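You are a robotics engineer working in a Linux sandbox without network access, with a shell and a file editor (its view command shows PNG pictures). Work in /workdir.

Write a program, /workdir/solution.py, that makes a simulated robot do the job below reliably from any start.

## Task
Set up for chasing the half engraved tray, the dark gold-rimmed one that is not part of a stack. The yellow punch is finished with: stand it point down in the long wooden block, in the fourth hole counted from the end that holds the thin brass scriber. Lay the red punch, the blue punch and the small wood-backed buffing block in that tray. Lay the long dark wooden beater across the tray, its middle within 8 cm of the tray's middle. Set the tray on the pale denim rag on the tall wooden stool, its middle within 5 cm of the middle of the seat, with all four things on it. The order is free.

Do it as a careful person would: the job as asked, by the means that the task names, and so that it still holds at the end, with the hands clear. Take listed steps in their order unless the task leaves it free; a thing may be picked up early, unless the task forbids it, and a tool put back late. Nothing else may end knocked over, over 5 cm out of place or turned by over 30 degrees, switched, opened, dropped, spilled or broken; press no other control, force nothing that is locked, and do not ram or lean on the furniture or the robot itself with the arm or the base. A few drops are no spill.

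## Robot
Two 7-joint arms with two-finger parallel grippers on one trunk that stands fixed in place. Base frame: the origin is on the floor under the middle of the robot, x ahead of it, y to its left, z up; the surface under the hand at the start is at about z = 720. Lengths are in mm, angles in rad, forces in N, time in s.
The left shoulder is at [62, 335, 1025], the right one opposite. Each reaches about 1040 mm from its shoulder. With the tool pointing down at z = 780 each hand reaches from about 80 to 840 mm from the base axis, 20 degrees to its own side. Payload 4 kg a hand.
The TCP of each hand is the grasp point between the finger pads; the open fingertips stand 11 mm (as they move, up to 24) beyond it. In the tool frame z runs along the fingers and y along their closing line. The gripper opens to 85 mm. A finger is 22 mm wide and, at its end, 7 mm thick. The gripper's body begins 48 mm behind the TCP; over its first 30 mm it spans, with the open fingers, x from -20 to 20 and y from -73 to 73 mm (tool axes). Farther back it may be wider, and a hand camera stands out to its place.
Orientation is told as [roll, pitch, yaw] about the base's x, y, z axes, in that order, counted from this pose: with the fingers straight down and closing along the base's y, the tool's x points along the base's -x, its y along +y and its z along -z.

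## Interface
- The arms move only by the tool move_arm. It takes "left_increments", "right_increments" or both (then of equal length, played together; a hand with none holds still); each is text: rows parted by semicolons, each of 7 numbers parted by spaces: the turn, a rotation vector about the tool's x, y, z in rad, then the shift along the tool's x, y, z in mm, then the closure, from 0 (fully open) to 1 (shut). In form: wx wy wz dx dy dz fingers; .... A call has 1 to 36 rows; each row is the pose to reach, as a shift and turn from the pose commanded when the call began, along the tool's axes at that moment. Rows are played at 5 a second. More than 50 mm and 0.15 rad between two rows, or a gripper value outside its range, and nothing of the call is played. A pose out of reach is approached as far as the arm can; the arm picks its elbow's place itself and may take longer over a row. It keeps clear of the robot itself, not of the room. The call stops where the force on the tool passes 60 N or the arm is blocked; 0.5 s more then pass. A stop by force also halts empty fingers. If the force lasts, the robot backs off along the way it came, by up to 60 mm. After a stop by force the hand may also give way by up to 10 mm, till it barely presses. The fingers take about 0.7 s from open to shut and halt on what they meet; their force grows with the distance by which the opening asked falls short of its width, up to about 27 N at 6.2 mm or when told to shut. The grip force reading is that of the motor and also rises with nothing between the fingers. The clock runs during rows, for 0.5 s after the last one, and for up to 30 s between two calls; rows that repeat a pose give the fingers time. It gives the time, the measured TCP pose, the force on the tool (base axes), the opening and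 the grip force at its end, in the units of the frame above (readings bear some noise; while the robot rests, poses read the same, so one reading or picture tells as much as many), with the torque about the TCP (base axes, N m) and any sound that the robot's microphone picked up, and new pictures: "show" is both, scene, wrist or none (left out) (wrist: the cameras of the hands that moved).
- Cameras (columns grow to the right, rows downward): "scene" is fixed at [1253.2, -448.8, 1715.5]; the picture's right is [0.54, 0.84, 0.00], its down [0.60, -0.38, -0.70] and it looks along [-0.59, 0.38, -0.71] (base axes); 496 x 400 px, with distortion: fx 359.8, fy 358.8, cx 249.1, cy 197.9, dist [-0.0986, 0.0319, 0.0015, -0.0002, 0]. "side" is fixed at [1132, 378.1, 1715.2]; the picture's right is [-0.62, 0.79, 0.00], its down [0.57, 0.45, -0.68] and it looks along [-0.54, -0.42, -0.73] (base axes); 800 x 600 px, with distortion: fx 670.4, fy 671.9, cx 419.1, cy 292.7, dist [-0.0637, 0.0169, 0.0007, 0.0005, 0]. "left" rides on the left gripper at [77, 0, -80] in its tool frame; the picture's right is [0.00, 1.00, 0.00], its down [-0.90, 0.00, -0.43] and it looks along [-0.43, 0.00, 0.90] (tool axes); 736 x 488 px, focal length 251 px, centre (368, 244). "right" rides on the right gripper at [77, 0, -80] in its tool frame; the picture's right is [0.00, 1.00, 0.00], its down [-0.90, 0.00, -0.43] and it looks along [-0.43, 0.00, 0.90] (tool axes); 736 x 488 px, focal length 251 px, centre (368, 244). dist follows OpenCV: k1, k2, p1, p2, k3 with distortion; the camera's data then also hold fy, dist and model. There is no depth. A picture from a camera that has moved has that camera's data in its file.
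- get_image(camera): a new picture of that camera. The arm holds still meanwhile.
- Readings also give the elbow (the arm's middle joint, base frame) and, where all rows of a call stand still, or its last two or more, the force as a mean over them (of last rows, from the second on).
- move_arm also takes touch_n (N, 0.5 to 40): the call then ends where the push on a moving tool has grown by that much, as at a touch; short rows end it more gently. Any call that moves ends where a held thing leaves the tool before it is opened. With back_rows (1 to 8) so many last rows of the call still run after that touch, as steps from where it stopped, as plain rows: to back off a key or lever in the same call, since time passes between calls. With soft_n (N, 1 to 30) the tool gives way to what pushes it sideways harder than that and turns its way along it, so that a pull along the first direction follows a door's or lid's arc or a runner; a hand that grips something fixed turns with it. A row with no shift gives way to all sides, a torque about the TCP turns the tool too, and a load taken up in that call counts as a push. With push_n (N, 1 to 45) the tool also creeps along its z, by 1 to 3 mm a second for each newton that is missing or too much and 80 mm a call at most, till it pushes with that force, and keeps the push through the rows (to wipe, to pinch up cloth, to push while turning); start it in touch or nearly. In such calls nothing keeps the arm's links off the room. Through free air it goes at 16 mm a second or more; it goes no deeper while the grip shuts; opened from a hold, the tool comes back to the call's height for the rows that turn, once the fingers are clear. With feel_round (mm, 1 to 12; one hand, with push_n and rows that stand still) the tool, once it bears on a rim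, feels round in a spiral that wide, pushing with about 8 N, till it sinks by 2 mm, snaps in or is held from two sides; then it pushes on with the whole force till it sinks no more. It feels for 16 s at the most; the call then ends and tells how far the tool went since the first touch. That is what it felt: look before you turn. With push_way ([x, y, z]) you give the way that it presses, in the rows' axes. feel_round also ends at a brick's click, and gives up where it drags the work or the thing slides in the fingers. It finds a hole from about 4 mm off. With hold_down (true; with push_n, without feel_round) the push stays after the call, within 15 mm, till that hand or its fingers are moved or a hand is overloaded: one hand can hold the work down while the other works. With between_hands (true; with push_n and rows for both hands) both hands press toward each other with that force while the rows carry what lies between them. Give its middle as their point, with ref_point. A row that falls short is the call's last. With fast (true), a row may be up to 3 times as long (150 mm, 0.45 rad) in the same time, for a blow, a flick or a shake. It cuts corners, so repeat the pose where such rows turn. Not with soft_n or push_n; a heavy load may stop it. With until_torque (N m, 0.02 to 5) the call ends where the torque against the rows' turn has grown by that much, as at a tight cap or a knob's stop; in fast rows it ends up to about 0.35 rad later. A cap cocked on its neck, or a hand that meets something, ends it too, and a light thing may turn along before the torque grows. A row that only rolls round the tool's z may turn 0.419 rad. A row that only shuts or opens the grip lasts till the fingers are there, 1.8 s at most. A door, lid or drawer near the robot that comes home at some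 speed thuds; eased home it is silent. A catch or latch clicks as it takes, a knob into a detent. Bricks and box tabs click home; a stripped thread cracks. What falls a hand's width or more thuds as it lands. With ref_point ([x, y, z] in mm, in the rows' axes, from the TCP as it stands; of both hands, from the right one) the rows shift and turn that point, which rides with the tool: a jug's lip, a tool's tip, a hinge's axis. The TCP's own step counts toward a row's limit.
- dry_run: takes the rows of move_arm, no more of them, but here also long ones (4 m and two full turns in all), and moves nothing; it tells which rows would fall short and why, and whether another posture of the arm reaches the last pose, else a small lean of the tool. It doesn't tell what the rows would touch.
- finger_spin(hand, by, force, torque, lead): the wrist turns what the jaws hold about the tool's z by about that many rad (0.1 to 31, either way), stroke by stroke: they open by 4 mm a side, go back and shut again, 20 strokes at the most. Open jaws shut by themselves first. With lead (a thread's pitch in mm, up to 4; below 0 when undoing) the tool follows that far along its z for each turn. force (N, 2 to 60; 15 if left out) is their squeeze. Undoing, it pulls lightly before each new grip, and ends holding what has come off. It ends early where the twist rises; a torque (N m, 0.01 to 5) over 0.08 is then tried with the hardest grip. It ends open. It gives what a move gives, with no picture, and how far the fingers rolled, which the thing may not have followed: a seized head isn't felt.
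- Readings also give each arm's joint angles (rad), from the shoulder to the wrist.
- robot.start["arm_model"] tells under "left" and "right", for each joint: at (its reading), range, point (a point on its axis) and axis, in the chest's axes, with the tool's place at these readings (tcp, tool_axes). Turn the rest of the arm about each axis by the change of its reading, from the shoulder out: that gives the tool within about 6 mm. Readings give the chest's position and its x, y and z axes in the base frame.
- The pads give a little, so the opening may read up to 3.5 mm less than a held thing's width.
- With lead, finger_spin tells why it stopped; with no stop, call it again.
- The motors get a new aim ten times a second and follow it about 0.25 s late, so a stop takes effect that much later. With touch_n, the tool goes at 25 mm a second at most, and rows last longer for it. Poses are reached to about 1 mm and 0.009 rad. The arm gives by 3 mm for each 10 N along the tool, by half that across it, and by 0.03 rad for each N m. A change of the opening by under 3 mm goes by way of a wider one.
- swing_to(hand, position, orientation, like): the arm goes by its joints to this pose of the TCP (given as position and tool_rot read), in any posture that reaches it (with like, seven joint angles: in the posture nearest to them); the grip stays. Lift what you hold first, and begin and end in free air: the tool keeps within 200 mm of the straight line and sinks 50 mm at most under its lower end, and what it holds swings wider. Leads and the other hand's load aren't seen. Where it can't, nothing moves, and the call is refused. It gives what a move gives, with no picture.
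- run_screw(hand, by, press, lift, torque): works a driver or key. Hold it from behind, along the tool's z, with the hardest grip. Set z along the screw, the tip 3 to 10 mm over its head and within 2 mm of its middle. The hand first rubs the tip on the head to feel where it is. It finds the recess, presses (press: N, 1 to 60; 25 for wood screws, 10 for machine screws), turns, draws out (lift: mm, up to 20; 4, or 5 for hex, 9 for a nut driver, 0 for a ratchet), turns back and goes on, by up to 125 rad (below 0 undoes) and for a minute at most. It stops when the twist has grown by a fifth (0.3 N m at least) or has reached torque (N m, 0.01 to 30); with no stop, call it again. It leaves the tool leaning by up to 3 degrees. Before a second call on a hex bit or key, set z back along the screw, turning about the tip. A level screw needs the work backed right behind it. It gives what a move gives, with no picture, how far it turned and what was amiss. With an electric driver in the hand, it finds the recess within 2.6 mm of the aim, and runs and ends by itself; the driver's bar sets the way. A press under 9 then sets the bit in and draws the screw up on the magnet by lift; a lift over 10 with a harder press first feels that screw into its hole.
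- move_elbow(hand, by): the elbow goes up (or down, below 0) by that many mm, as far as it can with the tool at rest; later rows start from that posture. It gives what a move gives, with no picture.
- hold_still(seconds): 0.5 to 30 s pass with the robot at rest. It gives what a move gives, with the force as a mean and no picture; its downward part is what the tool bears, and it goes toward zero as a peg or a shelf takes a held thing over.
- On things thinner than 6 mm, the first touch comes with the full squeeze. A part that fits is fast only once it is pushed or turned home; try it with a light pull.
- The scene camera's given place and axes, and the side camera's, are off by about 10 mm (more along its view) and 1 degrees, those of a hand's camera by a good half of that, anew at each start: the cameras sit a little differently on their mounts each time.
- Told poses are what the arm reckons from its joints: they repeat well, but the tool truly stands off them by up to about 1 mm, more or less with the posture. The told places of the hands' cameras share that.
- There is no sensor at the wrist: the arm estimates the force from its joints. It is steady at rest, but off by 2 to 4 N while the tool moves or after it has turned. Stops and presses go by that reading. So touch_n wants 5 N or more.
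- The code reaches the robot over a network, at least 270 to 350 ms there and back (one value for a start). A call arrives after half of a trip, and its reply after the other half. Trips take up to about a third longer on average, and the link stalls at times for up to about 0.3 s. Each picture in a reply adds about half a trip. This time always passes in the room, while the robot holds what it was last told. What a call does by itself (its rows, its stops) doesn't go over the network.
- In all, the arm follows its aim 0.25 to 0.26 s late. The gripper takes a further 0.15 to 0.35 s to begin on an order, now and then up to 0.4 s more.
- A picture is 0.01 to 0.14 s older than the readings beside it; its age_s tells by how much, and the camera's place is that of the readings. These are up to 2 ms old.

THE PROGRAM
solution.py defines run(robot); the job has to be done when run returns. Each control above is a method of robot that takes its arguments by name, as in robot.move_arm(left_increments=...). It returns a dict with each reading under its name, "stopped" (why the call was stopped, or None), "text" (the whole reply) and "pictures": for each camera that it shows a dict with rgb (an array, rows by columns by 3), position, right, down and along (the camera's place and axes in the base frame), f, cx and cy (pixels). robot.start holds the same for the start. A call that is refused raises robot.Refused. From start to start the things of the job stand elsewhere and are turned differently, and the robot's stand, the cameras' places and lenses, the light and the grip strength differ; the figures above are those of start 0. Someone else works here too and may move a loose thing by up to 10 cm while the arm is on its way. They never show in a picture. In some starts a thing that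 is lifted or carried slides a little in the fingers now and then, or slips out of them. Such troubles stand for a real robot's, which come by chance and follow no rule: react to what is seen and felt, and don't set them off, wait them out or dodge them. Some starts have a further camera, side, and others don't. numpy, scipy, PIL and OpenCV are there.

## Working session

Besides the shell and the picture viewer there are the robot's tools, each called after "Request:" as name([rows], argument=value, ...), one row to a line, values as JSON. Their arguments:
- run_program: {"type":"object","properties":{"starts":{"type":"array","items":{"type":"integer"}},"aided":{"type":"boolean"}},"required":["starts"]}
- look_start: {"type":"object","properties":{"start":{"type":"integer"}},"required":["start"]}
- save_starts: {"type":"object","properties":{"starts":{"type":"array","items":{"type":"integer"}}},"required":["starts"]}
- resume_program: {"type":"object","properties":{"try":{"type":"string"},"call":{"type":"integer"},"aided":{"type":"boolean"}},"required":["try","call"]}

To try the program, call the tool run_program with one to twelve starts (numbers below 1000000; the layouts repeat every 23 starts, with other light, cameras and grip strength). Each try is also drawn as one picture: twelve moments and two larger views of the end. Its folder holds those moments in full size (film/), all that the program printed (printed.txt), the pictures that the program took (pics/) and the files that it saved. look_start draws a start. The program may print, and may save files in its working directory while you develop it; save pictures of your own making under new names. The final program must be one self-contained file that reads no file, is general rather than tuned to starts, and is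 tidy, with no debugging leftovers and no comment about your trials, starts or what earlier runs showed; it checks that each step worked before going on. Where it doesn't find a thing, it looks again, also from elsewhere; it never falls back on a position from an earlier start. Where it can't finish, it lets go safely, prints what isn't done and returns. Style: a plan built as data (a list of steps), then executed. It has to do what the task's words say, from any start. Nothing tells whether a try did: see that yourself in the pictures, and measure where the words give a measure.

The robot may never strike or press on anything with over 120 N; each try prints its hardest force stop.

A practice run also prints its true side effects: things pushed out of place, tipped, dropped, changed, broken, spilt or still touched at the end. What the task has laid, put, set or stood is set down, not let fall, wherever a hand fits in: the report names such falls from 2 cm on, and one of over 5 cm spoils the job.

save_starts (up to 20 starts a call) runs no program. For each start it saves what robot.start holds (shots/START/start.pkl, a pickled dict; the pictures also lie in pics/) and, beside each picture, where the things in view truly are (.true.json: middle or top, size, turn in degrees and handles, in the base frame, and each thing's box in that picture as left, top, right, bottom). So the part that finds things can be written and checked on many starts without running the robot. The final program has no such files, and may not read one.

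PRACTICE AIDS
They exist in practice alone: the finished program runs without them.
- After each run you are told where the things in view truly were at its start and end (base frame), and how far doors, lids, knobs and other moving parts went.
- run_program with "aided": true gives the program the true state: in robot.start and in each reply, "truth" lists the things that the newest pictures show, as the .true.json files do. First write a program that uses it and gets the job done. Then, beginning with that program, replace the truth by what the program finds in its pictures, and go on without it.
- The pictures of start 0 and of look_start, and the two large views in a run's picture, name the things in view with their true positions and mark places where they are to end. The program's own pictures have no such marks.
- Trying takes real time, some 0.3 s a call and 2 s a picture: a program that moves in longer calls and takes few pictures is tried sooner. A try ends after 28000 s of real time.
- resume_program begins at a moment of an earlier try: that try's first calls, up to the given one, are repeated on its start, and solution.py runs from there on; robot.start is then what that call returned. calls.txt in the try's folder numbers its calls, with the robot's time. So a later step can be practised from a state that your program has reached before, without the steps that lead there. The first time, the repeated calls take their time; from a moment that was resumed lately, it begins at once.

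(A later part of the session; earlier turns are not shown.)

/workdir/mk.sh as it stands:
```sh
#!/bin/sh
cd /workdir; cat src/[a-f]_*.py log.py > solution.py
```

Request:
resume_program(try="038_start631", call=70)

```text
start 631: the program ran to its end; ended at 211 s after 1 calls; force stops 1, the hardest at 73 N; side effects: dot punch is still touched; picture: runs/041_start631/film.png
truly, at the start (base frame, mm): yellow dot punch middle [502.0, 0.0, 737.0], turned -90.0 degrees; third hole from the left in the punch block top [530.0, 320.0, 728.0], turned -90.0 degrees; red scale punch middle [342.0, 220.0, 726.0], turned 0.0 degrees; half engraved tray middle [530.0, 0.0, 741.0], turned -90.0 degrees; blue ring punch middle [530.0, 360.0, 776.0], turned -90.0 degrees; felt buffing block middle [402.0, 323.0, 737.0], turned 155.0 degrees; wooden beater middle [436.0, -389.0, 735.0], turned 7.0 degrees; seat of the work stool top [945.0, 232.0, 1076.0], turned -90.0 degrees
truly, at the end (base frame, mm): yellow dot punch middle [438.0, 152.0, 953.0], turned -126.0 degrees; third hole from the left in the punch block top [530.0, 320.0, 728.0], turned -90.0 degrees; red scale punch middle [342.0, 220.0, 726.0], turned 0.0 degrees; half engraved tray middle [530.0, 0.0, 741.0], turned -90.0 degrees; blue ring punch middle [528.0, -91.0, 737.0], turned -90.0 degrees; felt buffing block middle [402.0, 323.0, 737.0], turned 155.0 degrees; wooden beater middle [436.0, -389.0, 735.0], turned 7.0 degrees; seat of the work stool top [945.0, 232.0, 1076.0], turned -90.0 degrees; brass scriber middle [530.0, 211.0, 786.0], turned -90.0 degrees; white line punch middle [527.0, 240.0, 776.0], turned -90.0 degrees; punch block middle [530.0, 300.0, 741.0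], turned -90.0 degrees; knotted plastic bag middle [384.0, 595.0, 740.0]; plain tray middle [672.0, 637.0, 952.0], turned 36.0 degrees; plain tray middle [670.0, 635.0, 941.0], turned -90.0 degrees; plain tray middle [675.0, 644.0, 963.0], turned -72.0 degrees; plain tray middle [677.0, 650.0, 974.0], turned -162.0 degrees
clock: 209.2
left_position: [349.9, 430.6, 1099.0]
left_tool_rot: [0.004, 0.0, -3.14]
left_wrist_force: [-2.0, 4.0, -3.7]
left_torque: [-0.7, -0.24, 0.02]
left_finger_gap: 85.2
left_finger_force: 0.1
left_joint angles: [-0.815, 0.0, -0.469, 1.688, -0.003, 1.454, 0.344]
left_elbow: [54.0, 332.0, 1446.0]
right_position: [446.2, 131.7, 963.1]
right_tool_rot: [0.073, 0.229, -1.152]
right_wrist_force: [3.2, 3.0, 2.7]
right_torque: [-0.5, 0.45, 0.23]
right_finger_gap: 12.4
right_finger_force: 38.5
right_joint angles: [0.696, 0.656, -0.148, 1.23, -0.103, 1.105, 1.213]
right_elbow: [260.2, -169.9, 1359.0]
right joints allow a turn about the tool's z of: [4.712, -2.443]
chest position: [0.2, -0.1, 1024.9]
chest axes: [[1.0, 0.0, 0.0], [0.0, 1.0, 0.0], [0.0, 0.0, 1.0]]
stops so far: 1, the hardest at 73 N
```

Request:
resume_program(try="038_start631", call=92)

```text
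start 631: the program ran to its end; ended at 280 s after 1 calls; force stops 0; side effects: dot punch is still touched; dot punch was dropped, not set down; picture: runs/042_start631/film.png
truly, at the start (base frame, mm): yellow dot punch middle [502.0, 0.0, 737.0], turned -90.0 degrees; third hole from the left in the punch block top [530.0, 320.0, 728.0], turned -90.0 degrees; red scale punch middle [342.0, 220.0, 726.0], turned 0.0 degrees; half engraved tray middle [530.0, 0.0, 741.0], turned -90.0 degrees; blue ring punch middle [530.0, 360.0, 776.0], turned -90.0 degrees; felt buffing block middle [402.0, 323.0, 737.0], turned 155.0 degrees; wooden beater middle [436.0, -389.0, 735.0], turned 7.0 degrees; seat of the work stool top [945.0, 232.0, 1076.0], turned -90.0 degrees
truly, at the end (base frame, mm): yellow dot punch middle [122.0, -183.0, 746.0], turned 162.0 degrees; third hole from the left in the punch block top [530.0, 320.0, 728.0], turned -90.0 degrees; red scale punch middle [342.0, 220.0, 726.0], turned 0.0 degrees; half engraved tray middle [530.0, 0.0, 741.0], turned -90.0 degrees; blue ring punch middle [528.0, -91.0, 737.0], turned -90.0 degrees; felt buffing block middle [402.0, 323.0, 737.0], turned 155.0 degrees; wooden beater middle [436.0, -389.0, 735.0], turned 7.0 degrees; seat of the work stool top [945.0, 232.0, 1076.0], turned -90.0 degrees; brass scriber middle [530.0, 211.0, 786.0], turned -90.0 degrees; white line punch middle [527.0, 240.0, 776.0], turned -90.0 degrees; punch block middle [530.0, 300.0, 741.0], turned -90.0 degrees; knotted plastic bag middle [384.0, 595.0, 740.0]; plain tray middle [667.0, 633.0, 930.0], turned 36.0 degrees; plain tray middle [672.0, 637.0, 952.0], turned 36.0 degrees; plain tray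 middle [670.0, 635.0, 941.0], turned -90.0 degrees; plain tray middle [667.0, 630.0, 918.0], turned 72.0 degrees
clock: 278.2
left_position: [522.8, 341.1, 1012.2]
left_tool_rot: [0.045, 0.405, 1.613]
left_wrist_force: [-1.0, 2.5, -2.5]
left_torque: [-0.5, -0.09, -0.09]
left_finger_gap: 85.2
left_finger_force: 0.1
left_joint angles: [-0.881, 0.754, -1.175, 1.401, 0.284, 1.361, 1.328]
left_elbow: [233.0, 555.0, 1335.0]
right_position: [282.8, 520.0, 1056.8]
right_tool_rot: [-0.918, 1.049, 3.077]
right_wrist_force: [0.5, 1.1, 0.2]
right_torque: [-0.09, 0.14, -0.23]
right_finger_gap: 0.0
right_finger_force: 31.0
right_joint angles: [1.124, 1.108, -0.983, 1.077, 2.218, 1.014, -2.08]
right_elbow: [229.2, 4.1, 1217.0]
right hand out of reach, approached as far as the arm can: row 4 (row 4: the arm would meet the other arm; short by 4.0 mm and 0.017 rad)
right joints allow a turn about the tool's z of: [1.571, 0.0]
chest position: [0.2, -0.1, 1024.9]
chest axes: [[1.0, 0.0, 0.0], [0.0, 1.0, 0.0], [0.0, 0.
```

Request:
resume_program(try="038_start631", call=94)

```text
start 631: the program ran to its end; ended at 283 s after 1 calls; force stops 0; side effects: dot punch is still touched; dot punch was dropped, not set down; picture: runs/043_start631/film.png
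truly, at the start (base frame, mm): yellow dot punch middle [502.0, 0.0, 737.0], turned -90.0 degrees; third hole from the left in the punch block top [530.0, 320.0, 728.0], turned -90.0 degrees; red scale punch middle [342.0, 220.0, 726.0], turned 0.0 degrees; half engraved tray middle [530.0, 0.0, 741.0], turned -90.0 degrees; blue ring punch middle [530.0, 360.0, 776.0], turned -90.0 degrees; felt buffing block middle [402.0, 323.0, 737.0], turned 155.0 degrees; wooden beater middle [436.0, -389.0, 735.0], turned 7.0 degrees; seat of the work stool top [945.0, 232.0, 1076.0], turned -90.0 degrees
truly, at the end (base frame, mm): yellow dot punch middle [122.0, -183.0, 746.0], turned 163.0 degrees; third hole from the left in the punch block top [530.0, 320.0, 728.0], turned -90.0 degrees; red scale punch middle [342.0, 220.0, 726.0], turned 0.0 degrees; half engraved tray middle [530.0, 0.0, 741.0], turned -90.0 degrees; blue ring punch middle [528.0, -91.0, 737.0], turned -90.0 degrees; felt buffing block middle [402.0, 323.0, 737.0], turned 155.0 degrees; wooden beater middle [436.0, -389.0, 735.0], turned 7.0 degrees; seat of the work stool top [945.0, 232.0, 1076.0], turned -90.0 degrees; brass scriber middle [530.0, 211.0, 786.0], turned -90.0 degrees; white line punch middle [527.0, 240.0, 776.0], turned -90.0 degrees; punch block middle [530.0, 300.0, 741.0], turned -90.0 degrees; knotted plastic bag middle [384.0, 595.0, 740.0]; plain tray middle [667.0, 633.0, 930.0], turned 36.0 degrees; plain tray middle [672.0, 637.0, 952.0], turned 36.0 degrees; plain tray middle [670.0, 635.0, 941.0], turned -90.0 degrees; plain tray middle [667.0, 630.0, 918.0], turned 72.0 degrees
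clock: 280.9
left_position: [522.8, 341.1, 1012.2]
left_tool_rot: [0.045, 0.405, 1.613]
left_wrist_force: [-0.6, 3.4, -3.1]
left_torque: [-0.62, -0.07, -0.18]
left_finger_gap: 85.2
left_finger_force: 0.1
left_joint angles: [-0.881, 0.754, -1.175, 1.401, 0.284, 1.361, 1.328]
left_elbow: [233.0, 555.0, 1335.0]
right_position: [283.4, 519.2, 1056.8]
right_tool_rot: [-0.918, 1.049, 3.077]
right_wrist_force: [-1.4, 1.2, -0.4]
right_torque: [0.02, -0.07, -0.62]
right_finger_gap: 36.8
right_finger_force: 0.1
right_joint angles: [1.122, 1.108, -0.983, 1.08, 2.218, 1.016, -2.082]
right_elbow: [230.2, 3.1, 1218.0]
right hand out of reach, approached as far as the arm can: row 1 (row 1: the arm would meet the other arm; short by 9.0 mm and 0.0 rad)
right joints allow a turn about the tool's z of: [1.571, 0.0]
chest position: [0.2, -0.1, 1024.9]
chest axes: [[1.0, 0.0, 0.0], [0.0, 1.0, 0.0], [0.0, 0
```

```bash
cd /workdir; cp sol_038.py solution.py
```

```text
(no output)
```

```bash
cd /workdir; ./mk.sh
```

```text
(no output)
```

Request:
run_program(starts=[631,622,628,638,640], aided=true)

```text
start 631: the program ran to its end; ended at 420 s after 145 calls; force stops 0; side effects: none; picture: runs/044_start631/film.png
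truly, at the start (base frame, mm): yellow dot punch middle [502.0, 0.0, 737.0], turned -90.0 degrees; third hole from the left in the punch block top [530.0, 320.0, 728.0], turned -90.0 degrees; red scale punch middle [342.0, 220.0, 726.0], turned 0.0 degrees; half engraved tray middle [530.0, 0.0, 741.0], turned -90.0 degrees; blue ring punch middle [530.0, 360.0, 776.0], turned -90.0 degrees; felt buffing block middle [402.0, 323.0, 737.0], turned 155.0 degrees; wooden beater middle [436.0, -389.0, 735.0], turned 7.0 degrees; seat of the work stool top [945.0, 232.0, 1076.0], turned -90.0 degrees
truly, at the end (base frame, mm): yellow dot punch middle [526.0, 316.0, 776.0], turned 112.0 degrees; third hole from the left in the punch block top [528.0, 318.0, 728.0], turned -90.0 degrees; red scale punch middle [928.0, 173.0, 1092.0], turned -12.0 degrees; half engraved tray middle [938.0, 220.0, 1096.0], turned -102.0 degrees; blue ring punch middle [920.0, 131.0, 1093.0], turned -102.0 degrees; felt buffing block middle [953.0, 290.0, 1103.0], turned -12.0 degrees; wooden beater middle [936.0, 219.0, 1130.0], turned -12.0 degrees; seat of the work stool top [945.0, 232.0, 1076.0], turned -90.0 degrees; knotted plastic bag middle [384.0, 595.0, 740.0]; green star punch middle [352.0, -520.0, 726.0], turned -90.0 degrees; white line punch middle [526.0, 238.0, 776.0], turned -90.0 degrees; plain tray middle [672.0, 637.0, 952.0], turned 36.0 degrees; brass scriber middle [529.0, 209.0, 786.0], turned -89.0 degrees; plain tray middle [675.0, 644.0, 963.0], turned -72.0 degrees; plain tray middle [670.0, 635.0, 941.0], turned -90.0 degrees; plain tray middle [677.0, 650.0, 974.0], turned -162.0 degrees
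Done.

start 622: the program ran to its end; ended at 432 s after 146 calls; force stops 0; side effects: none; picture: runs/044_start622/film.png
truly, at the start (base frame, mm): yellow dot punch middle [502.0, 0.0, 737.0], turned -90.0 degrees; third hole from the left in the punch block top [530.0, 320.0, 728.0], turned -90.0 degrees; red scale punch middle [342.0, 220.0, 726.0], turned 0.0 degrees; half engraved tray middle [530.0, 0.0, 741.0], turned -90.0 degrees; blue ring punch middle [530.0, 360.0, 776.0], turned -90.0 degrees; felt buffing block middle [426.0, 317.0, 737.0], turned -124.0 degrees; wooden beater middle [728.0, -406.0, 735.0], turned -12.0 degrees; seat of the work stool top [945.0, 232.0, 1076.0], turned -90.0 degrees
truly, at the end (base frame, mm): yellow dot punch middle [525.0, 316.0, 776.0], turned 112.0 degrees; third hole from the left in the punch block top [527.0, 318.0, 728.0], turned -89.0 degrees; red scale punch middle [928.0, 167.0, 1092.0], turned -11.0 degrees; half engraved tray middle [935.0, 215.0, 1096.0], turned -102.0 degrees; blue ring punch middle [914.0, 129.0, 1093.0], turned -102.0 degrees; felt buffing block middle [949.0, 285.0, 1103.0], turned 169.0 degrees; wooden beater middle [928.0, 216.0, 1130.0], turned -12.0 degrees; seat of the work stool top [945.0, 232.0, 1076.0], turned -90.0 degrees; knotted plastic bag middle [384.0, 595.0, 740.0]; green star punch middle [352.0, -520.0, 726.0], turned -90.0 degrees; white line punch middle [525.0, 238.0, 776.0], turned -89.0 degrees; brass scriber middle [529.0, 209.0, 786.0], turned -88.0 degrees; plain tray middle [672.0, 637.0, 952.0], turned 36.0 degrees; plain tray middle [670.0, 635.0, 941.0], turned -90.0 degrees; plain tray middle [675.0, 644.0, 963.0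], turned -72.0 degrees; plain tray middle [667.0, 633.0, 930.0], turned 36.0 degrees
truly, parts that move: cooler handle turns from 0 (shut) to 126 (open) degrees: -0 at the start, -0 to -0 on the way, -0 at the end
Setback: the beater is no longer in the right hand.
Done.

start 628: the program ran to its end; ended at 628 s after 217 calls; force stops 0; side effects: none; picture: runs/044_start628/film.png
truly, at the start (base frame, mm): yellow dot punch middle [452.0, -50.0, 737.0], turned -90.0 degrees; third hole from the left in the punch block top [480.0, 270.0, 728.0], turned -90.0 degrees; red scale punch middle [292.0, 170.0, 726.0], turned 0.0 degrees; half engraved tray middle [480.0, -50.0, 741.0], turned -90.0 degrees; blue ring punch middle [480.0, 310.0, 776.0], turned -90.0 degrees; felt buffing block middle [318.0, 327.0, 737.0], turned 130.0 degrees; wooden beater middle [356.0, -346.0, 735.0], turned -155.0 degrees; seat of the work stool top [895.0, 182.0, 1076.0], turned -90.0 degrees
truly, at the end (base frame, mm): yellow dot punch middle [477.0, 265.0, 776.0], turned 126.0 degrees; third hole from the left in the punch block top [479.0, 267.0, 728.0], turned -90.0 degrees; red scale punch middle [905.0, 105.0, 1092.0], turned -96.0 degrees; half engraved tray middle [892.0, 166.0, 1096.0], turned -92.0 degrees; blue ring punch middle [880.0, 77.0, 1093.0], turned 79.0 degrees; felt buffing block middle [898.0, 240.0, 1104.0], turned -8.0 degrees; wooden beater middle [888.0, 167.0, 1130.0], turned -8.0 degrees; seat of the work stool top [895.0, 182.0, 1076.0], turned -90.0 degrees; plain tray middle [622.0, 587.0, 952.0], turned 36.0 degrees; plain tray middle [625.0, 594.0, 963.0], turned -72.0 degrees; plain tray middle [627.0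, 600.0, 974.0], turned -162.0 degrees; plain tray middle [620.0, 585.0, 941.0], turned -90.0 degrees; plain tray middle [617.0, 583.0, 930.0], turned 36.0 degrees; plain tray middle [617.0, 580.0, 918.0], turned 72.0 degrees; plain tray middle [616.0, 581.0, 907.0], turned 144.0 degrees; knotted plastic bag middle [334.0, 545.0, 740.0]
Setback: the blue punch is no longer in the right hand.
Setback: a hand was stopped on its way: stopped in row 1 (right hand): the held thing left the tool; the commanded pose is now the measured one.
Setback: the yellow punch is no longer in the right hand.
Setback: the red punch is no longer in the left hand.
Setback: no hand can bring the red punch to its place.
Setback: no hand can bring the red punch to its place.
Setback: the fingers did not get the buffing block.
Setback: no hand can bring the red punch to its place.
Setback: no hand can bring the red punch to its place.
Done.

start 638: the program ran to its end; ended at 407 s after 148 calls; force stops 0; side effects: none; picture: runs/044_start638/film.png
truly, at the start (base frame, mm): yellow dot punch middle [502.0, 0.0, 737.0], turned -90.0 degrees; third hole from the left in the punch block top [530.0, 320.0, 728.0], turned -90.0 degrees; red scale punch middle [342.0, 220.0, 726.0], turned 0.0 degrees; half engraved tray middle [530.0, 0.0, 741.0], turned -90.0 degrees; blue ring punch middle [530.0, 360.0, 776.0], turned -90.0 degrees; felt buffing block middle [379.0, 383.0, 737.0], turned -43.0 degrees; wooden beater middle [639.0, -285.0, 735.0], turned 29.0 degrees; seat of the work stool top [945.0, 232.0, 1076.0], turned -90.0 degrees
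truly, at the end (base frame, mm): yellow dot punch middle [526.0, 317.0, 776.0], turned 112.0 degrees; third hole from the left in the punch block top [528.0, 319.0, 728.0], turned -89.0 degrees; red scale punch middle [932.0, 170.0, 1092.0], turned -12.0 degrees; half engraved tray middle [942.0, 217.0, 1096.0], turned -102.0 degrees; blue ring punch middle [922.0, 130.0, 1093.0], turned -101.0 degrees; felt buffing block middle [957.0, 288.0, 1103.0], turned 168.0 degrees; wooden beater middle [947.0, 217.0, 1130.0], turned -12.0 degrees; seat of the work stool top [945.0, 232.0, 1076.0], turned -90.0 degrees; green star punch middle [352.0, -520.0, 726.0], turned -90.0 degrees; knotted plastic bag middle [384.0, 595.0, 740.0]; white line punch middle [525.0, 239.0, 776.0], turned -89.0 degrees; brass scriber middle [529.0, 210.0, 786.0], turned -88.0 degrees; plain tray middle [672.0, 637.0, 952.0], turned 36.0 degrees; plain tray middle [669.0, 636.0, 941.0], turned -90.0 degrees; plain tray middle [675.0, 644.0, 963.0], turned -72.0 degrees; plain tray middle [677.0, 651.0, 974.0], turned -162.0 degrees
Done.

start 640: the program ran to its end; ended at 411 s after 138 calls; force stops 0; side effects: none; picture: runs/044_start640/film.png
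truly, at the start (base frame, mm): yellow dot punch middle [502.0, -100.0, 737.0], turned -90.0 degrees; third hole from the left in the punch block top [530.0, 220.0, 728.0], turned -90.0 degrees; red scale punch middle [342.0, 120.0, 726.0], turned 0.0 degrees; half engraved tray middle [530.0, -100.0, 741.0], turned -90.0 degrees; blue ring punch middle [530.0, 260.0, 776.0], turned -90.0 degrees; felt buffing block middle [313.0, 234.0, 737.0], turned -140.0 degrees; wooden beater middle [723.0, -526.0, 735.0], turned -11.0 degrees; seat of the work stool top [945.0, 132.0, 1076.0], turned -90.0 degrees
truly, at the end (base frame, mm): yellow dot punch middle [525.0, 216.0, 776.0], turned 110.0 degrees; third hole from the left in the punch block top [527.0, 217.0, 728.0], turned -90.0 degrees; red scale punch middle [929.0, 80.0, 1092.0], turned -10.0 degrees; half engraved tray middle [937.0, 122.0, 1096.0], turned -90.0 degrees; blue ring punch middle [922.0, 35.0, 1093.0], turned 80.0 degrees; felt buffing block middle [946.0, 191.0, 1103.0], turned 170.0 degrees; wooden beater middle [937.0, 121.0, 1130.0], turned 170.0 degrees; seat of the work stool top [945.0, 132.0, 1076.0], turned -90.0 degrees; knotted plastic bag middle [384.0, 495.0, 740.0]; plain tray middle [672.0, 537.0, 952.0], turned 36.0 degrees; plain tray middle [677.0, 550.0, 974.0], turned -162.0 degrees; plain tray middle [675.0, 544.0, 963.0], turned -72.0 degrees; plain tray middle [670.0, 535.0, 941.0], turned -90.0 degrees; plain tray middle [667.0, 533.0, 930.0], turned 36.0 degrees; plain tray middle [667.0, 530.0, 918.0], turned 72.0 degrees; plain tray middle [666.0, 531.0, 907.0], turned 144.0 degrees
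Setback: the red punch is not where it was seen before.
Done.
```

```bash
cd /workdir; cp sol_038.py solution.py; ls runs | tail -7
```

```text
043_start631
044_start622
044_start628
044_start631
044_start638
044_start640
tmp
```

```bash
cd /workdir; cat ev.py | head -30; L=runs/044_start628/log.txt; n=$(grep -n "STEP red" $L | head -1 | cut -d: -f1); tail -n +$n $L | grep -v "TRAVEL\|joints allow.*zzzz" | sed 's/ \(left\|right\) joints allow[^|]*//; s/ q=[-0-9. ]*//' | grep -v "move.* n=\(24\|1[0-9]\|2[0-3]\) p" | cut -c1-235 | head -150
```

```text
import sys,re
# ev.py RUN: events in short
for run in sys.argv[1:]:
    print('==',run); out=[]; last=''
    for l in open(f'/workdir/runs/{run}/log.txt'):
        l=re.sub(r' +',' ',l.strip()).replace('[ ','[')
        if m:=re.match(r'#(\d+)',l): n=m[1]
        if l.startswith('STEP'): name=l[5:11]; out.append('\n#%s %s:'%(n,name[:3]))
        elif l.startswith('SABO'): out.append('SAB%s'%re.sub(r'\.\d*','',l[l.index('['):l.index(']')+1]))
        elif l.startswith('SETBACK'): out.append('!'+('slip' if 'no longer' in l else 'moved' if 'not where' in l else l[8:28]))
        elif l.startswith('CLOSE'): out.append('C'+('+' if 'True' in l else '-'))
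        elif l.startswith('AIM'): out.append('A')
        elif l.startswith('LOWER'): out.append('L%.0f'%float(l[6:]))
        elif l.startswith('INSERT'): out.append('I'+l[7])
        elif l.startswith('spot') and out and l[5:11]==name:
            m=re.match(r'spot .*? (ok|MISSING) ([\d.]+) ?(\[[^\]]*\])? ?(\S+)? ?(err=\[[^\]]*\])?',l)
            s='?' if m[1]!='ok' else '%s%s%s'%(m[2],re.sub(r'\.\d*','',m[3]),'S' if m[4]=='standing' else '')
            if m[5] and max(abs(float(v)) for v in m[5][5:-1].split())>3.5: s+='E'+re.sub(r'\.\d*','',m[5][4:])
            if s!=out[-1]: out.append(s)
    print(' '.join(out))
STEP red punch cpu=46
  #107 pic left yel[477. 265. 776.]/126.0/3 red[292. 170. 726.]/0.0/90 hal[480. -50. 741.]/-90.0/0 blu[ 471. -138.  737.]/84.0/90 fel[318. 327. 737.]/130.0/0 woo[ 356. -346.  735.]/-155.0/0
    spot red pu ok 1.10 [288.3 168.8 726.5] -1 err=[-3.7 -1.2  0.5] yaw -1
    spot buffin ok 0.78 [316.8 325.4 737. ] 131 err=[-1.2 -1.6  0. ] yaw 1
  #108 move t=316 l n=5 p=[288.1 169.2 796.7] F=[1.4 1.4 2.9] gap=36.8 gf=0
  #109 move t=318 l n=9 touch p=[288.2 168.6 754.1] F=[1.3 1.6 0.3] gap=36.8 gf=0
  #110 move t=321 l n=10 touch p=[288.7 168.8 742.9] F=[-0.9  0.1  0.3] gap=36.8 gf=0| stopped in row 8 (left hand): the force on the tool changed by as much as was asked; the c
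  LOWER -2.1
  #111 move t=322 l n=1 p=[288.5 168.8 745.2] F=[-0.9 -0.9 -0.5] gap=36.8 gf=0
  #112 move t=323 l n=1 p=[288.6 168.8 745.1] F=[-1.4 -0.8  0.3] gap=12.4 gf=24
  CLOSE red punch True tool-grasp [ 0.3 -0.   0.1] z [   0.4    0.5 -100. ]
  #113 move t=326 l n=6 p=[289.1 169.3 814.8] F=[-2.  -2.2 -1.5] gap=12.4 gf=25
SETBACK the red punch is no longer in the left hand
STEP red punch cpu=48
  #115 move t=332 l n=9 p=[363.7  46.8 935.6] F=[-1.2 -1.2 -0.7] gap=85.1 gf=0
  #116 pic left yel[477. 265. 776.]/126.0/3 red[368.  94. 726.]/129.0/90 hal[480. -50. 741.]/-90.0/0 blu[ 471. -138.  737.]/84.0/90 fel[318. 327. 737.]/130.0/0 woo[ 356. -346.  735.]/-155.0/0
    spot tray ok 0.41 [475.4 -48.2 741. ] 0 err=[-4.6  1.8  0. ] yaw 0
    spot red pu ok 0.74 [370.4  97.  726.5] -149 err=[2.4 3.  0.5] yaw 82
    spot blue p ok 1.07 [ 467.8 -138.4  737.5] -8 err=[-3.2 -0.4  0.5] yaw 0
    spot red pu ok 0.74 [370.4  97.  726.5] -149 err=[2.4 3.  0.5] yaw 82
SETBACK no hand can bring the red punch to its place
STEP red punch cpu=49
  #119 pic left yel[477. 265. 776.]/126.0/3 red[368.  94. 726.]/129.0/90 hal[480. -50. 741.]/-90.0/0 blu[ 471. -138.  737.]/84.0/90 fel[318. 327. 737.]/130.0/0 woo[ 356. -346.  735.]/-155.0/0
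    spot block ok 1.25 [478.4 249.4 741. ] 90 
    spot red pu ok 0.77 [370.5  96.7 726.5] -142 err=[2.5 2.7 0.5] yaw 89
    spot blue p ok 1.08 [ 467.8 -138.4  737.5] -8 err=[-3.2 -0.4  0.5] yaw 0
    spot red pu ok 0.77 [370.5  96.7 726.5] -142 err=[2.5 2.7 0.5] yaw 89
SETBACK no hand can bring the red punch to its place
STEP buffing block cpu=51
  #122 pic left yel[477. 265. 776.]/126.0/3 red[368.  94. 726.]/129.0/90 hal[480. -50. 741.]/-90.0/0 blu[ 471. -138.  737.]/84.0/90 fel[318. 327. 737.]/130.0/0 woo[ 356. -346.  735.]/-155.0/0
    spot buffin ok 0.95 [317.2 325.8 737. ] 130 err=[-0.8 -1.2  0. ] yaw 0
  #123 move t=353 l n=5 p=[318.2 325.9 799.2] F=[-0.5 -1.9 -1. ] gap=69.2 gf=0
  #124 move t=356 l n=11 touch p=[317.  325.8 747.3] F=[-2.1 -0.8  1.9] gap=69.2 gf=0
  #125 move t=358 l n=1 p=[317.2 325.8 747.7] F=[-2.6 -0.7  2. ] gap=0.0 gf=15
  CLOSE buffing block False tool-grasp [-0.   0.   0.2] z [  -0.3    0.  -100. ]
  #126 move t=360 l n=1 p=[317.2 325.8 747.7] F=[-2.5 -1.2  1.8] gap=69.7 gf=0
SETBACK the fingers did not get the buffing block
STEP buffing block cpu=52
  #129 move t=371 l n=6 p=[301.2 355.2 932.1] F=[-1.8 -0.2  2.9] gap=85.1 gf=0
  #130 pic left yel[477. 265. 776.]/126.0/3 red[368.  94. 726.]/129.0/90 hal[480. -50. 741.]/-90.0/0 blu[ 471. -138.  737.]/84.0/90 fel[348. 231. 737.]/129.0/0 woo[ 356. -346.  735.]/-155.0/0
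    spot block ok 1.24 [478.4 249.4 741. ] 90 
    spot yellow ok 0.87 [473.7 265.2 775.7] standing err=[-3.3  0.2 -0.3] yaw 0
    spot red pu ok 1.01 [363.6  92.  726.5] 38 err=[-4.4 -2.   0.5] yaw 89
    spot buffin ok 0.95 [345.2 230.5 737. ] 129 err=[-2.8 -0.5  0. ] yaw -0
    spot buffin ok 0.95 [345.2 230.5 737. ] 129 err=[-2.8 -0.5  0. ] yaw -0
  #132 move t=382 l n=6 p=[344.4 230.3 884.4] F=[-0.1  0.   2. ] gap=69.2 gf=0
  #133 pic left yel[477. 265. 776.]/126.0/3 red[368.  94. 726.]/129.0/90 hal[480. -50. 741.]/-90.0/0 blu[ 471. -138.  737.]/84.0/90 fel[348. 231. 737.]/129.0/0 woo[ 356. -346.  735.]/-155.0/0
    spot buffin ok 0.94 [347.2 230.5 737. ] 129 err=[-0.8 -0.5  0. ] yaw -0
  #134 move t=385 l n=5 p=[347.5 230.6 799.5] F=[-1.6  0.3  0.1] gap=69.2 gf=0
  #135 move t=388 l n=11 touch p=[347.5 230.5 747.1] F=[0.2 0.9 1. ] gap=69.2 gf=0
  #136 move t=390 l n=1 p=[347.1 230.3 747.9] F=[0.7 0.3 0.2] gap=44.9 gf=24
  CLOSE buffing block True tool-grasp [-0.1 -0.2  0.4] z [   0.    -0.6 -100. ]
  #137 move t=392 l n=6 p=[347.2 230.4 818.2] F=[-0.6 -0.8 -0.5] gap=44.9 gf=24
  #139 move t=400 l n=7 p=[482.4  23.3 869.8] F=[1.1 0.3 1.6] gap=44.9 gf=24
  #140 pic left yel[477. 265. 776.]/126.0/3 red[368.  94. 726.]/129.0/90 hal[480. -50. 741.]/-90.0/0 blu[ 471. -138.  737.]/84.0/90 fel[484.  23. 859.]/-6.0/0 woo[ 356. -346.  735.]/-155.0/0
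    spot tray ok 0.54 [475.4 -48.2 741. ] 0 err=[-4.6  1.8  0. ] yaw 0
    spot blue p ok 0.98 [ 467.8 -138.4  737.5] -8 err=[-3.2 -0.4  0.5] yaw 0
  AIM [482.7  23.4 748. ] -6
  #141 move t=407 l n=21 touch p=[482.3  23.6 766.4] F=[-3.5  0.5  0.1] gap=44.9 gf=24
  #142 move t=409 l n=12 touch p=[482.5  23.7 759.3] F=[ 2.   0.5 -0.5] gap=44.9 gf=24| stopped in row 7 (left hand): the force on the tool changed by as much as was asked; the c
  LOWER 0.4
  #143 move t=411 l n=1 p=[482.4  23.9 759.2] F=[ 2.4  0.3 -0.9] gap=69.2 gf=0
  #145 move t=416 l n=7 p=[456.7  43.7 942.6] F=[2.5 2.2 2.2] gap=85.1 gf=0
  #146 pic left yel[477. 265. 776.]/126.0/3 red[368.  94. 726.]/129.0/90 hal[480. -50. 741.]/-90.0/0 blu[ 471. -138.  737.]/84.0/90 fel[483.  24. 748.]/-6.0/1 woo[ 356. -346.  735.]/-155.0/0
    spot tray ok 0.57 [476.  -48.8 741. ] 0 err=[-4.   1.2  0. ] yaw 0
    spot red pu ok 0.96 [363.6  92.  726.5] 38 err=[-4.4 -2.   0.5] yaw 89
    spot blue p ok 1.10 [ 467.3 -138.3  737.5] -9 err=[-3.7 -0.3  0.5] yaw 0
    spot buffin ok 0.95 [480.2  23.3 748. ] -6 err=[-2.8 -0.7  0. ] yaw 0
STEP red punch cpu=57
SETBACK no hand can bring the red punch to its place
STEP red punch cpu=57
  #149 pic left yel[477. 265. 776.]/126.0/3 red[368.  94. 726.]/129.0/90 hal[480. -50. 741.]/-90.0/0 blu[ 471. -138.  737.]/84.0/90 fel[483.  24. 748.]/-6.0/1 woo[ 356. -346.  735.]/-155.0/0
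    spot block ok 1.24 [478.4 249.4 741. ] 90 
    spot red pu ok 0.99 [365.   92.3 726.5] 40 err=[-3.  -1.7  0.5] yaw -89
    spot blue p ok 1.07 [ 467.3 -138.3  737.5] -9 err=[-3.7 -0.3  0.5] yaw 0
    spot buffin ok 0.92 [480.2  23.3 748. ] -6 err=[-2.8 -0.7  0. ] yaw 0
    spot red pu ok 0.99 [365.   92.3 726.5] 40 err=[-3.  -1.7  0.5] yaw -89
SETBACK no hand can bring the red punch to its place
STEP beater cpu=59
  #152 pic right yel[477. 265. 776.]/126.0/3 red[368.  94. 726.]/129.0/90 hal[480. -50. 741.]/-90.0/0 blu[ 471. -138.  737.]/84.0/90 fel[483.  24. 748.]/-6.0/1 woo[ 356. -346.  735.]/-155.0/0
    spot beater ok 1.17 [ 355.6 -344.4  735. ] 24 err=[-0.4  1.6  0. ] yaw -1
  #153 move t=439 r n=5 p=[ 357.1 -343.3  798.6] F=[ 1.8 -1.5  2.4] gap=65.5 gf=0
  #154 move t=442 r n=11 touch p=[ 354.9 -344.3  746.2] F=[-0.5 -1.   0.7] gap=65.5 gf=0
  #155 move t=445 r n=1 p=[ 354.7 -344.8  746.4] F=[-1.7 -1.8  1.7] gap=46.7 gf=25
  CLOSE beater True tool-grasp [-0.9 -0.4  0.2] z [   0.4   -0.  -100. ]
  #156 move t=447 r n=6 p=[ 354.5 -344.8  816.3] F=[ 0.2 -0.3 -3.3] gap=46.7 gf=25
  #158 move t=455 r n=8 p=[477.4 -48.6 897.5] F=[-5.2 -0.3 -6.5] gap=46.7 gf=25
  #159 pic right yel[477. 265. 776.]/126.0/3 red[368.  94. 726.]/129.0/90 hal[480. -50. 741.]/-90.0/0 blu[ 471. -138.  737.]/84.0/90 fel[483.  24. 748.]/-6.0/1 woo[477. -48. 887.]/-6.0/0
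    spot tray ok 0.57 [474.3 -49.5 741. ] 0 err=[-5.7  0.5  0. ] yaw 0
    spot blue p ok 1.08 [ 467.3 -138.3  737.5] -9 err=[-3.7 -0.3  0.5] yaw 0
  AIM [474.3 -49.5 777. ] -6
  #160 move t=461 r n=21 touch p=[474.7 -49.9 797.3] F=[-0.5 -1.4 -1.7] gap=46.7 gf=25
  #161 move t=464 r n=13 touch p=[475.9 -49.8 785.6] F=[-0.1 -0.3 -2.9] gap=46.7 gf=25| stopped in row 9 (right hand): the force on the tool changed by as much as was asked; the 
  LOWER -2.8
  #162 move t=465 r n=1 p=[476.  -49.7 785.7] F=[ 0.6  0.4 -1. ] gap=64.4 gf=0
  #166 pic left yel[477. 265. 776.]/126.0/3 red[368.  94. 726.]/129.0/90 hal[480. -50. 741.]/-90.0/0 blu[ 471. -138.  737.]/84.0/90 fel[483.  24. 748.]/-6.0/1 woo[476. -49. 775.]/-6.0/0
    spot red pu ok 0.92 [365.2  92.7 726.5] 45 err=[-2.8 -1.3  0.5] yaw -84
    spot blue p ok 1.01 [ 467.3 -138.3  737.5] -9 err=[-3.7 -0.3  0.5] yaw 0
    spot buffin ok 0.91 [480.2  23.3 748. ] -6 err=[-2.8 -0.7  0. ] yaw 0
    spot beater ok 1.10 [474.4 -49.7 775.7] 174 err=[-1.6 -0.7  0.7] yaw 0
STEP red punch cpu=62
  #168 move t=486 l n=10 touch p=[362.9  94.7 764.9] F=[1.7 1.6 0.8] gap=0.0 gf=18
  #169 move t=488 l n=9 touch p=[363.1  94.9 756.4] F=[-3.1 -0.1 -0.9] gap=0.0 gf=18| stopped in row 7 (left hand): the force on the tool changed by as much as was asked; the c
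  LOWER -0.3
  #170 move t=491 l n=9 p=[391.6 121.9 756.3] F=[-5.9 -2.2  3.9] gap=0.0 gf=18
  #171 move t=492 l n=1 p=[391.7 121.8 756.3] F=[-5.5 -2.   4.6] gap=0.0 gf=18
  #174 pic left yel[477. 265. 776.]/126.0/3 red[395. 118. 726.]/130.0/90 hal[480. -50. 741.]/-90.0/0 blu[ 471. -138.  737.]/84.0/90 fel[483.  24. 748.]/-6.0/1 woo[476. -49. 775.]/-6.0/0
    spot block ok 1.25 [478.4 249.4 741. ] 90 
    spot yellow ok 0.89 [475.3 264.4 775.5] standing err=[-1.7 -0.6 -0.5] yaw 0
    spot red pu ok 0.96 [392.2 116.1 726.5] 41 err=[-2.8 -1.9  0.5] yaw -89
    spot blue p ok 1.02 [ 467.3 -138.3  737.5] -9 err=[-3.7 -0.3  0.5] yaw 0
    spot buffin ok 0.83 [480.2  23.3 748. ] -6 err=[-2.8 -0.7  0. ] yaw 0
STEP red punch cpu=64
  #176 pic left yel[477. 265. 776.]/126.0/3 red[395. 118. 726.]/130.0/90 hal[480. -50. 741.]/-90.0/0 blu[ 471. -138.  737.]/84.0/90 fel[483.  24. 748.]/-6.0/1 woo[476. -49. 775.]/-6.0/0
    spot red pu ok 0.95 [392.7 116.6 726.5] 42 err=[-2.3 -1.4  0.5] yaw -88
    spot blue p ok 0.90 [ 467.3 -138.3  737.5] -9 err=[-3.7 -0.3  0.5] yaw 0
    spot buffin ok 0.64 [480.2  23.3 748. ] -6 err=[-2.8 -0.7  0. ] yaw 0
    spot beater ok 1.05 [474.4 -49.7 775.7] 174 err=[-1.6 -0.7  0.7] yaw 0
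  #177 move t=514 l n=5 p=[409.5 149.5 794. ] F=[0.2 0.9 0.1] gap=23.2 gf=0
  #178 move t=516 l n=9 touch p=[397.  125.  759.1] F=[-2.6  1.2 -0.5] gap=22.8 gf=0
  #179 move t=519 l n=10 touch p=[397.3 125.3 748.5] F=[ 0.3 -1.5  1.9] gap=22.8 gf=0| stopped in row 7 (left hand): the force on the tool changed by as much as was asked; the c
  LOWER -1.5
  #180 move t=520 l n=1 p=[397.5 125.3 750.5] F=[-0.9 -1.9  0.7] gap=23.2 gf=0
  #181 move t=521 l n=1 p=[397.5 125.3 750.5] F=[-1.  -1.7  0.7] gap=12.9 gf=25
  CLOSE red punch True tool-grasp [0.6 0.5 0.5] z [-24.1 -46.5 -85.2]
  #182 move t=523 l n=6 p=[397.4 125.2 820.8] F=[ 1.4 -1.8 -0.7] gap=12.9 gf=26
  #185 pic left yel[477. 265. 776.]/126.0/3 red[ 494. -111.  846.]/-94.0/90 hal[480. -50. 741.]/-90.0/0 blu[ 471. -138.  737.]/84.0/90 fel[483.  24. 748.]/-6.0/1 woo[476. -49. 775.]/-6.0/0
    spot tray ok 0.60 [474.7 -50.6 741. ] 0 err=[-5.3 -0.6  0. ] yaw 0
    spot buffin ok 0.75 [480.2  23.3 748. ] -6 err=[-2.8 -0.7  0. ] yaw 0
  AIM [ 496.2 -113.3  737.5] 174
  #186 move t=540 l n=21 touch p=[ 487.6 -115.2  768.5] F=[-0.7 -1.3  0.2] gap=12.9 gf=24
  #187 move t=543 l n=12 touch p=[ 487.4 -115.5  761.9] F=[-2.4 -1.   0.8] gap=12.9 gf=25| stopped in row 7 (left hand): the force on the tool changed by as much as was asked; the c
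  LOWER 0.9
  #188 move t=544 l n=1 p=[ 487.2 -115.8  761.8] F=[-1.6 -0.8 -1.5] gap=22.8 gf=0
  #190 move t=550 l n=9 p=[472.3 -89.2 931.9] F=[-0.9 -1.2 -0.9] gap=85.1 gf=0
  #191 pic left yel[477. 265. 776.]/126.0/3 red[ 495. -111.  737.]/-94.0/90 hal[480. -50. 741.]/-90.0/0 blu[ 470. -140.  737.]/81.0/90 fel[483.  24. 748.]/-6.0/1 woo[476. -49. 775.]/-6.0/0
    spot red pu ok 0.98 [ 493.7 -111.4  737.5] 176 err=[-1.3 -0.4  0.5] yaw -90
    spot blue p ok 1.05 [ 467.3 -138.3  737.5] -9 err=[-2.7  1.7  0.5] yaw 0
    spot beater ok 1.07 [474.4 -49.7 775.7] 174 err=[-1.6 -0.7  0.7] yaw 0
STEP tray cpu=71
  CARRYPLAN (array([ 884.6,  169.2, 1094. ]), '0', ['side110/sk-0/sw12', 'side-90/sk-30/sw6'])
  #193 pic left yel[477. 265. 776.]/126.0/3 red[ 495. -111.  737.]/-94.0/90 hal[480. -50. 741.]/-90.0/0 blu[ 470. -140.  737.]/81.0/90 fel[483.  24. 748.]/-6.0/1 woo[476. -49. 775.]/-6.0/0
    spot tray ok 0.27 [474.7 -50.6 741. ] 0 err=[-5.3 -0.6  0. ] yaw 0
    spot blue p ok 0.91 [ 467.3 -138.3  737.5] -9 err=[-2.7  1.7  0.5] yaw 0
    spot buffin ok 0.57 [480.2  23.3 748. ] -6 err=[-2.8 -0.7  0. ] yaw 0
    spot beater ok 0.99 [474.4 -49.7 775.7] 174 err=[-1.6 -0.7  0.7] yaw 0
  #195 move t=565 l n=11 touch p=[422.3  92.7 753.9] F=[ 0.9  1.4 -1. ] gap=22.1 gf=0
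  #196 move t=566 l n=1 p=[422.8  92.1 754. ] F=[ 2.4 -1.4  0.8] gap=3.9 gf=22
  CLOSE tray True tool-grasp [ 0.1 -0.1  1. ] z [ 26.9 -74.5 -61.1]
  #198 pic right yel[477. 265. 776.]/126.0/3 red[ 495. -112.  737.]/-94.0/90 hal[480. -50. 741.]/-90.0/0 blu[ 470. -140.  738.]/81.0/90 fel[483.  24. 749.]/-6.0/1 woo[476. -49. 775.]/-6.0/1
```

```bash
cd /workdir && cmp solution.py sol_038.py && echo same && wc solution.py && python3 -m py_compile solution.py && echo compiled && grep -nE "open\(|truth|pickle|imwrite|\.save\(|start ?[0-9]{2,}|TODO|debug|DEBUG" solution.py | head -20
```

```text
same
 2070 11874 97567 solution.py
compiled
```

```bash
cd /workdir && grep -nE "#|print\(" solution.py | head -120; ls
```

```text
21:# ------------------------------------------------------------------ geometry
22:# A pose is a 4 x 4 matrix in the base frame. Lengths are in mm, named angles in degrees.
128:# ------------------------------------------------------------------ pictures
130:TABLE = 720.0   # the height of its top
154:# How well a pixel fits each look, from log(red / green), log(green / blue) and log brightness,
155:# all three counted from the table's colour.
301:# ------------------------------------------------------------------ the things
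302:# A thing's frame has its origin in the middle, x along its length (toward a punch's point) and z up.
307:THINGS = (TRAY, BLOCK, *PUNCHES, BUFFER, BEATER)    # what others rest on comes first
309:HOLES = np.linspace(-100, 100, 6)       # along the block, from the scriber's end
313:TRAY_PROFILE = ((0, 105, 127, 152, 161), (-10, -10, -5, 16, 21))     # radius, height of the inner face
343:    half: tuple         # half of the length, width and height
344:    cues: tuple         # (look, points in the thing's frame, weight); the first one marks the thing
345:    body: np.ndarray    # spheres that fill it
346:    least: float = 0.5  # the lowest score at which it counts as seen
412:# Other ways in which a thing may come to lie when it falls.
460:        self.scores = {}            # of the sightings that the poses come from
461:        self.doubtful = set()       # things whose pose a look has yet to confirm
462:        self.fallen = set()         # things that have slipped from the fingers and not been set down since
463:        self.block_read = False     # whether the block's frame is known to point away from the scriber
464:        self.tools = []             # frames, in the block's frame, of the other tools that stand in it
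465:        self.stacks = []            # (x, y, top) of the stacks of trays
466:        self.bare = None            # a place on the table that is free of anything but the tray
531:# ------------------------------------------------------------------ finding things
650:    numbers = range(2 if scene.block_read else 1, len(HOLES) + 1)      # the first hole holds the scriber
785:# ------------------------------------------------------------------ the robot
790:TURN_PER_MM = 0.003     # a row may turn by this many rad for each mm of its pace
792:WRIST_BEHIND = 310.0    # from the TCP back to the wrist joint
822:        self.limits[3, 0] = 0.2    # the elbow is never quite straight
847:            for _ in range(2):      # a joint that is at its limit leaves the work to the others
901:    origin: np.ndarray  # the pose it was taken from
980:# ------------------------------------------------------------------ foreseeing motions
982:CLUTTER = 65.0      # the height of odds and ends on the table that the scene does not list
983:EMPTY_PACE, LADEN_PACE, TRAY_PACE = 40, 28, 18      # mm a row
1029:    path: np.ndarray    # the tool's poses, one a row
1030:    angles: np.ndarray  # the joints at its end
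1067:        # Joints turn fast near a singular posture. There the arm may go either way, so both must be free.
1113:# ------------------------------------------------------------------ grips
1121:    tool: np.ndarray    # the tool's pose in the thing's frame
1122:    width: float        # of the thing between the pads
1123:    opening: float      # of the fingers before and after
1186:    swivel: np.ndarray  # a rotation vector in the tool frame
1222:# ------------------------------------------------------------------ goals
1223:# A goal gives the poses that would meet it, best first, and tells whether the scene meets it.
1233:    aside: float    # to the left of the tray's middle
1314:# ------------------------------------------------------------------ looking and handling
1316:CAMERA_PLACE, CAMERA_AXIS = vec(77, 0, -80), unit(vec(-0.43, 0, 0.9))     # in the tool frame
1318:STEEP, SLANTED = (25, 42, 58), (48, 58, 0)     # leans of the tool; at 25 degrees the camera looks straight down
1321:# Poses high above everything from which the bench is surveyed: hand, place, yaw and lean of the tool.
1667:            # The pads reach a lying punch's middle only just above the ground, so that is felt for.
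1681:        # A standing punch is held from the side, for which the farther arm has more room.
1704:        if name not in PUNCHES:     # the fingers may have been stopped a little short
1744:        if height > 8:      # an end that hangs low touches first
1760:        # A punch that has turned in the fingers has its point farther out or in.
1768:        # With the point in, the sleeve may still catch on the hole's edge.
1872:                scene.fallen.discard(name)      # if it fell into its place, it may stay there
1887:            # It comes in from higher up, in case it hangs low in the fingers as it passes the seat's edge.
1960:        scene.doubtful.update(laden, PUNCHES)       # the hands pass close by the block, too
2017:# ------------------------------------------------------------------ the job
2019:# The blue punch leaves the block first, to make room for the fingers at the fourth hole.
2041:        print(f"Setback: {setback}.")
2070:    print("\n".join(left_over) or "Done.")
__pycache__
cal.pkl
dev.py
e1.py
e10.py
e11.py
e12.py
e13.py
e14.py
e15.py
e16.py
e17.py
e2.py
e3.py
e4.py
e5.py
e6.py
e7.py
e8.py
e9.py
ed.py
ev.py
ex.py
fake.py
fall.sh
lg.py
log.py
log.txt
log2.py
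mk.sh
mkres.py
mont.py
mv.py
pics
rec.pkl
rp.py
rs.py
runs
sab.py
shots
sol_033.py
sol_035.py
sol_038.py
solution.py
src
src_v1
src_v2
src_v3
src_v4
src_v5
src_v6
start0
t1.py
t10.py
t11.py
t12.py
t13.py
t14.py
t15.py
t16.py
t17.py
t18.py
t19.py
t2.py
t20.py
t21.py
t22.py
t23.py
t24.py
t25.py
t26.py
t27.py
t28.py
t29.py
t3.py
t30.py
t31.py
t32.py
t33.py
t34.py
t35.py
t36.py
t37.py
t38.py
t39.py
t4.py
t40.py
t41.py
t42.py
t43.py
t44.py
t45.py
t46.py
t47.py
t48.py
t5.py
t6.py
t7.py
t8.py
t9.py
tab.py
tr.py
util.py
v
x1.py
x2.py
x3.py
xl.py
xlib.py
```

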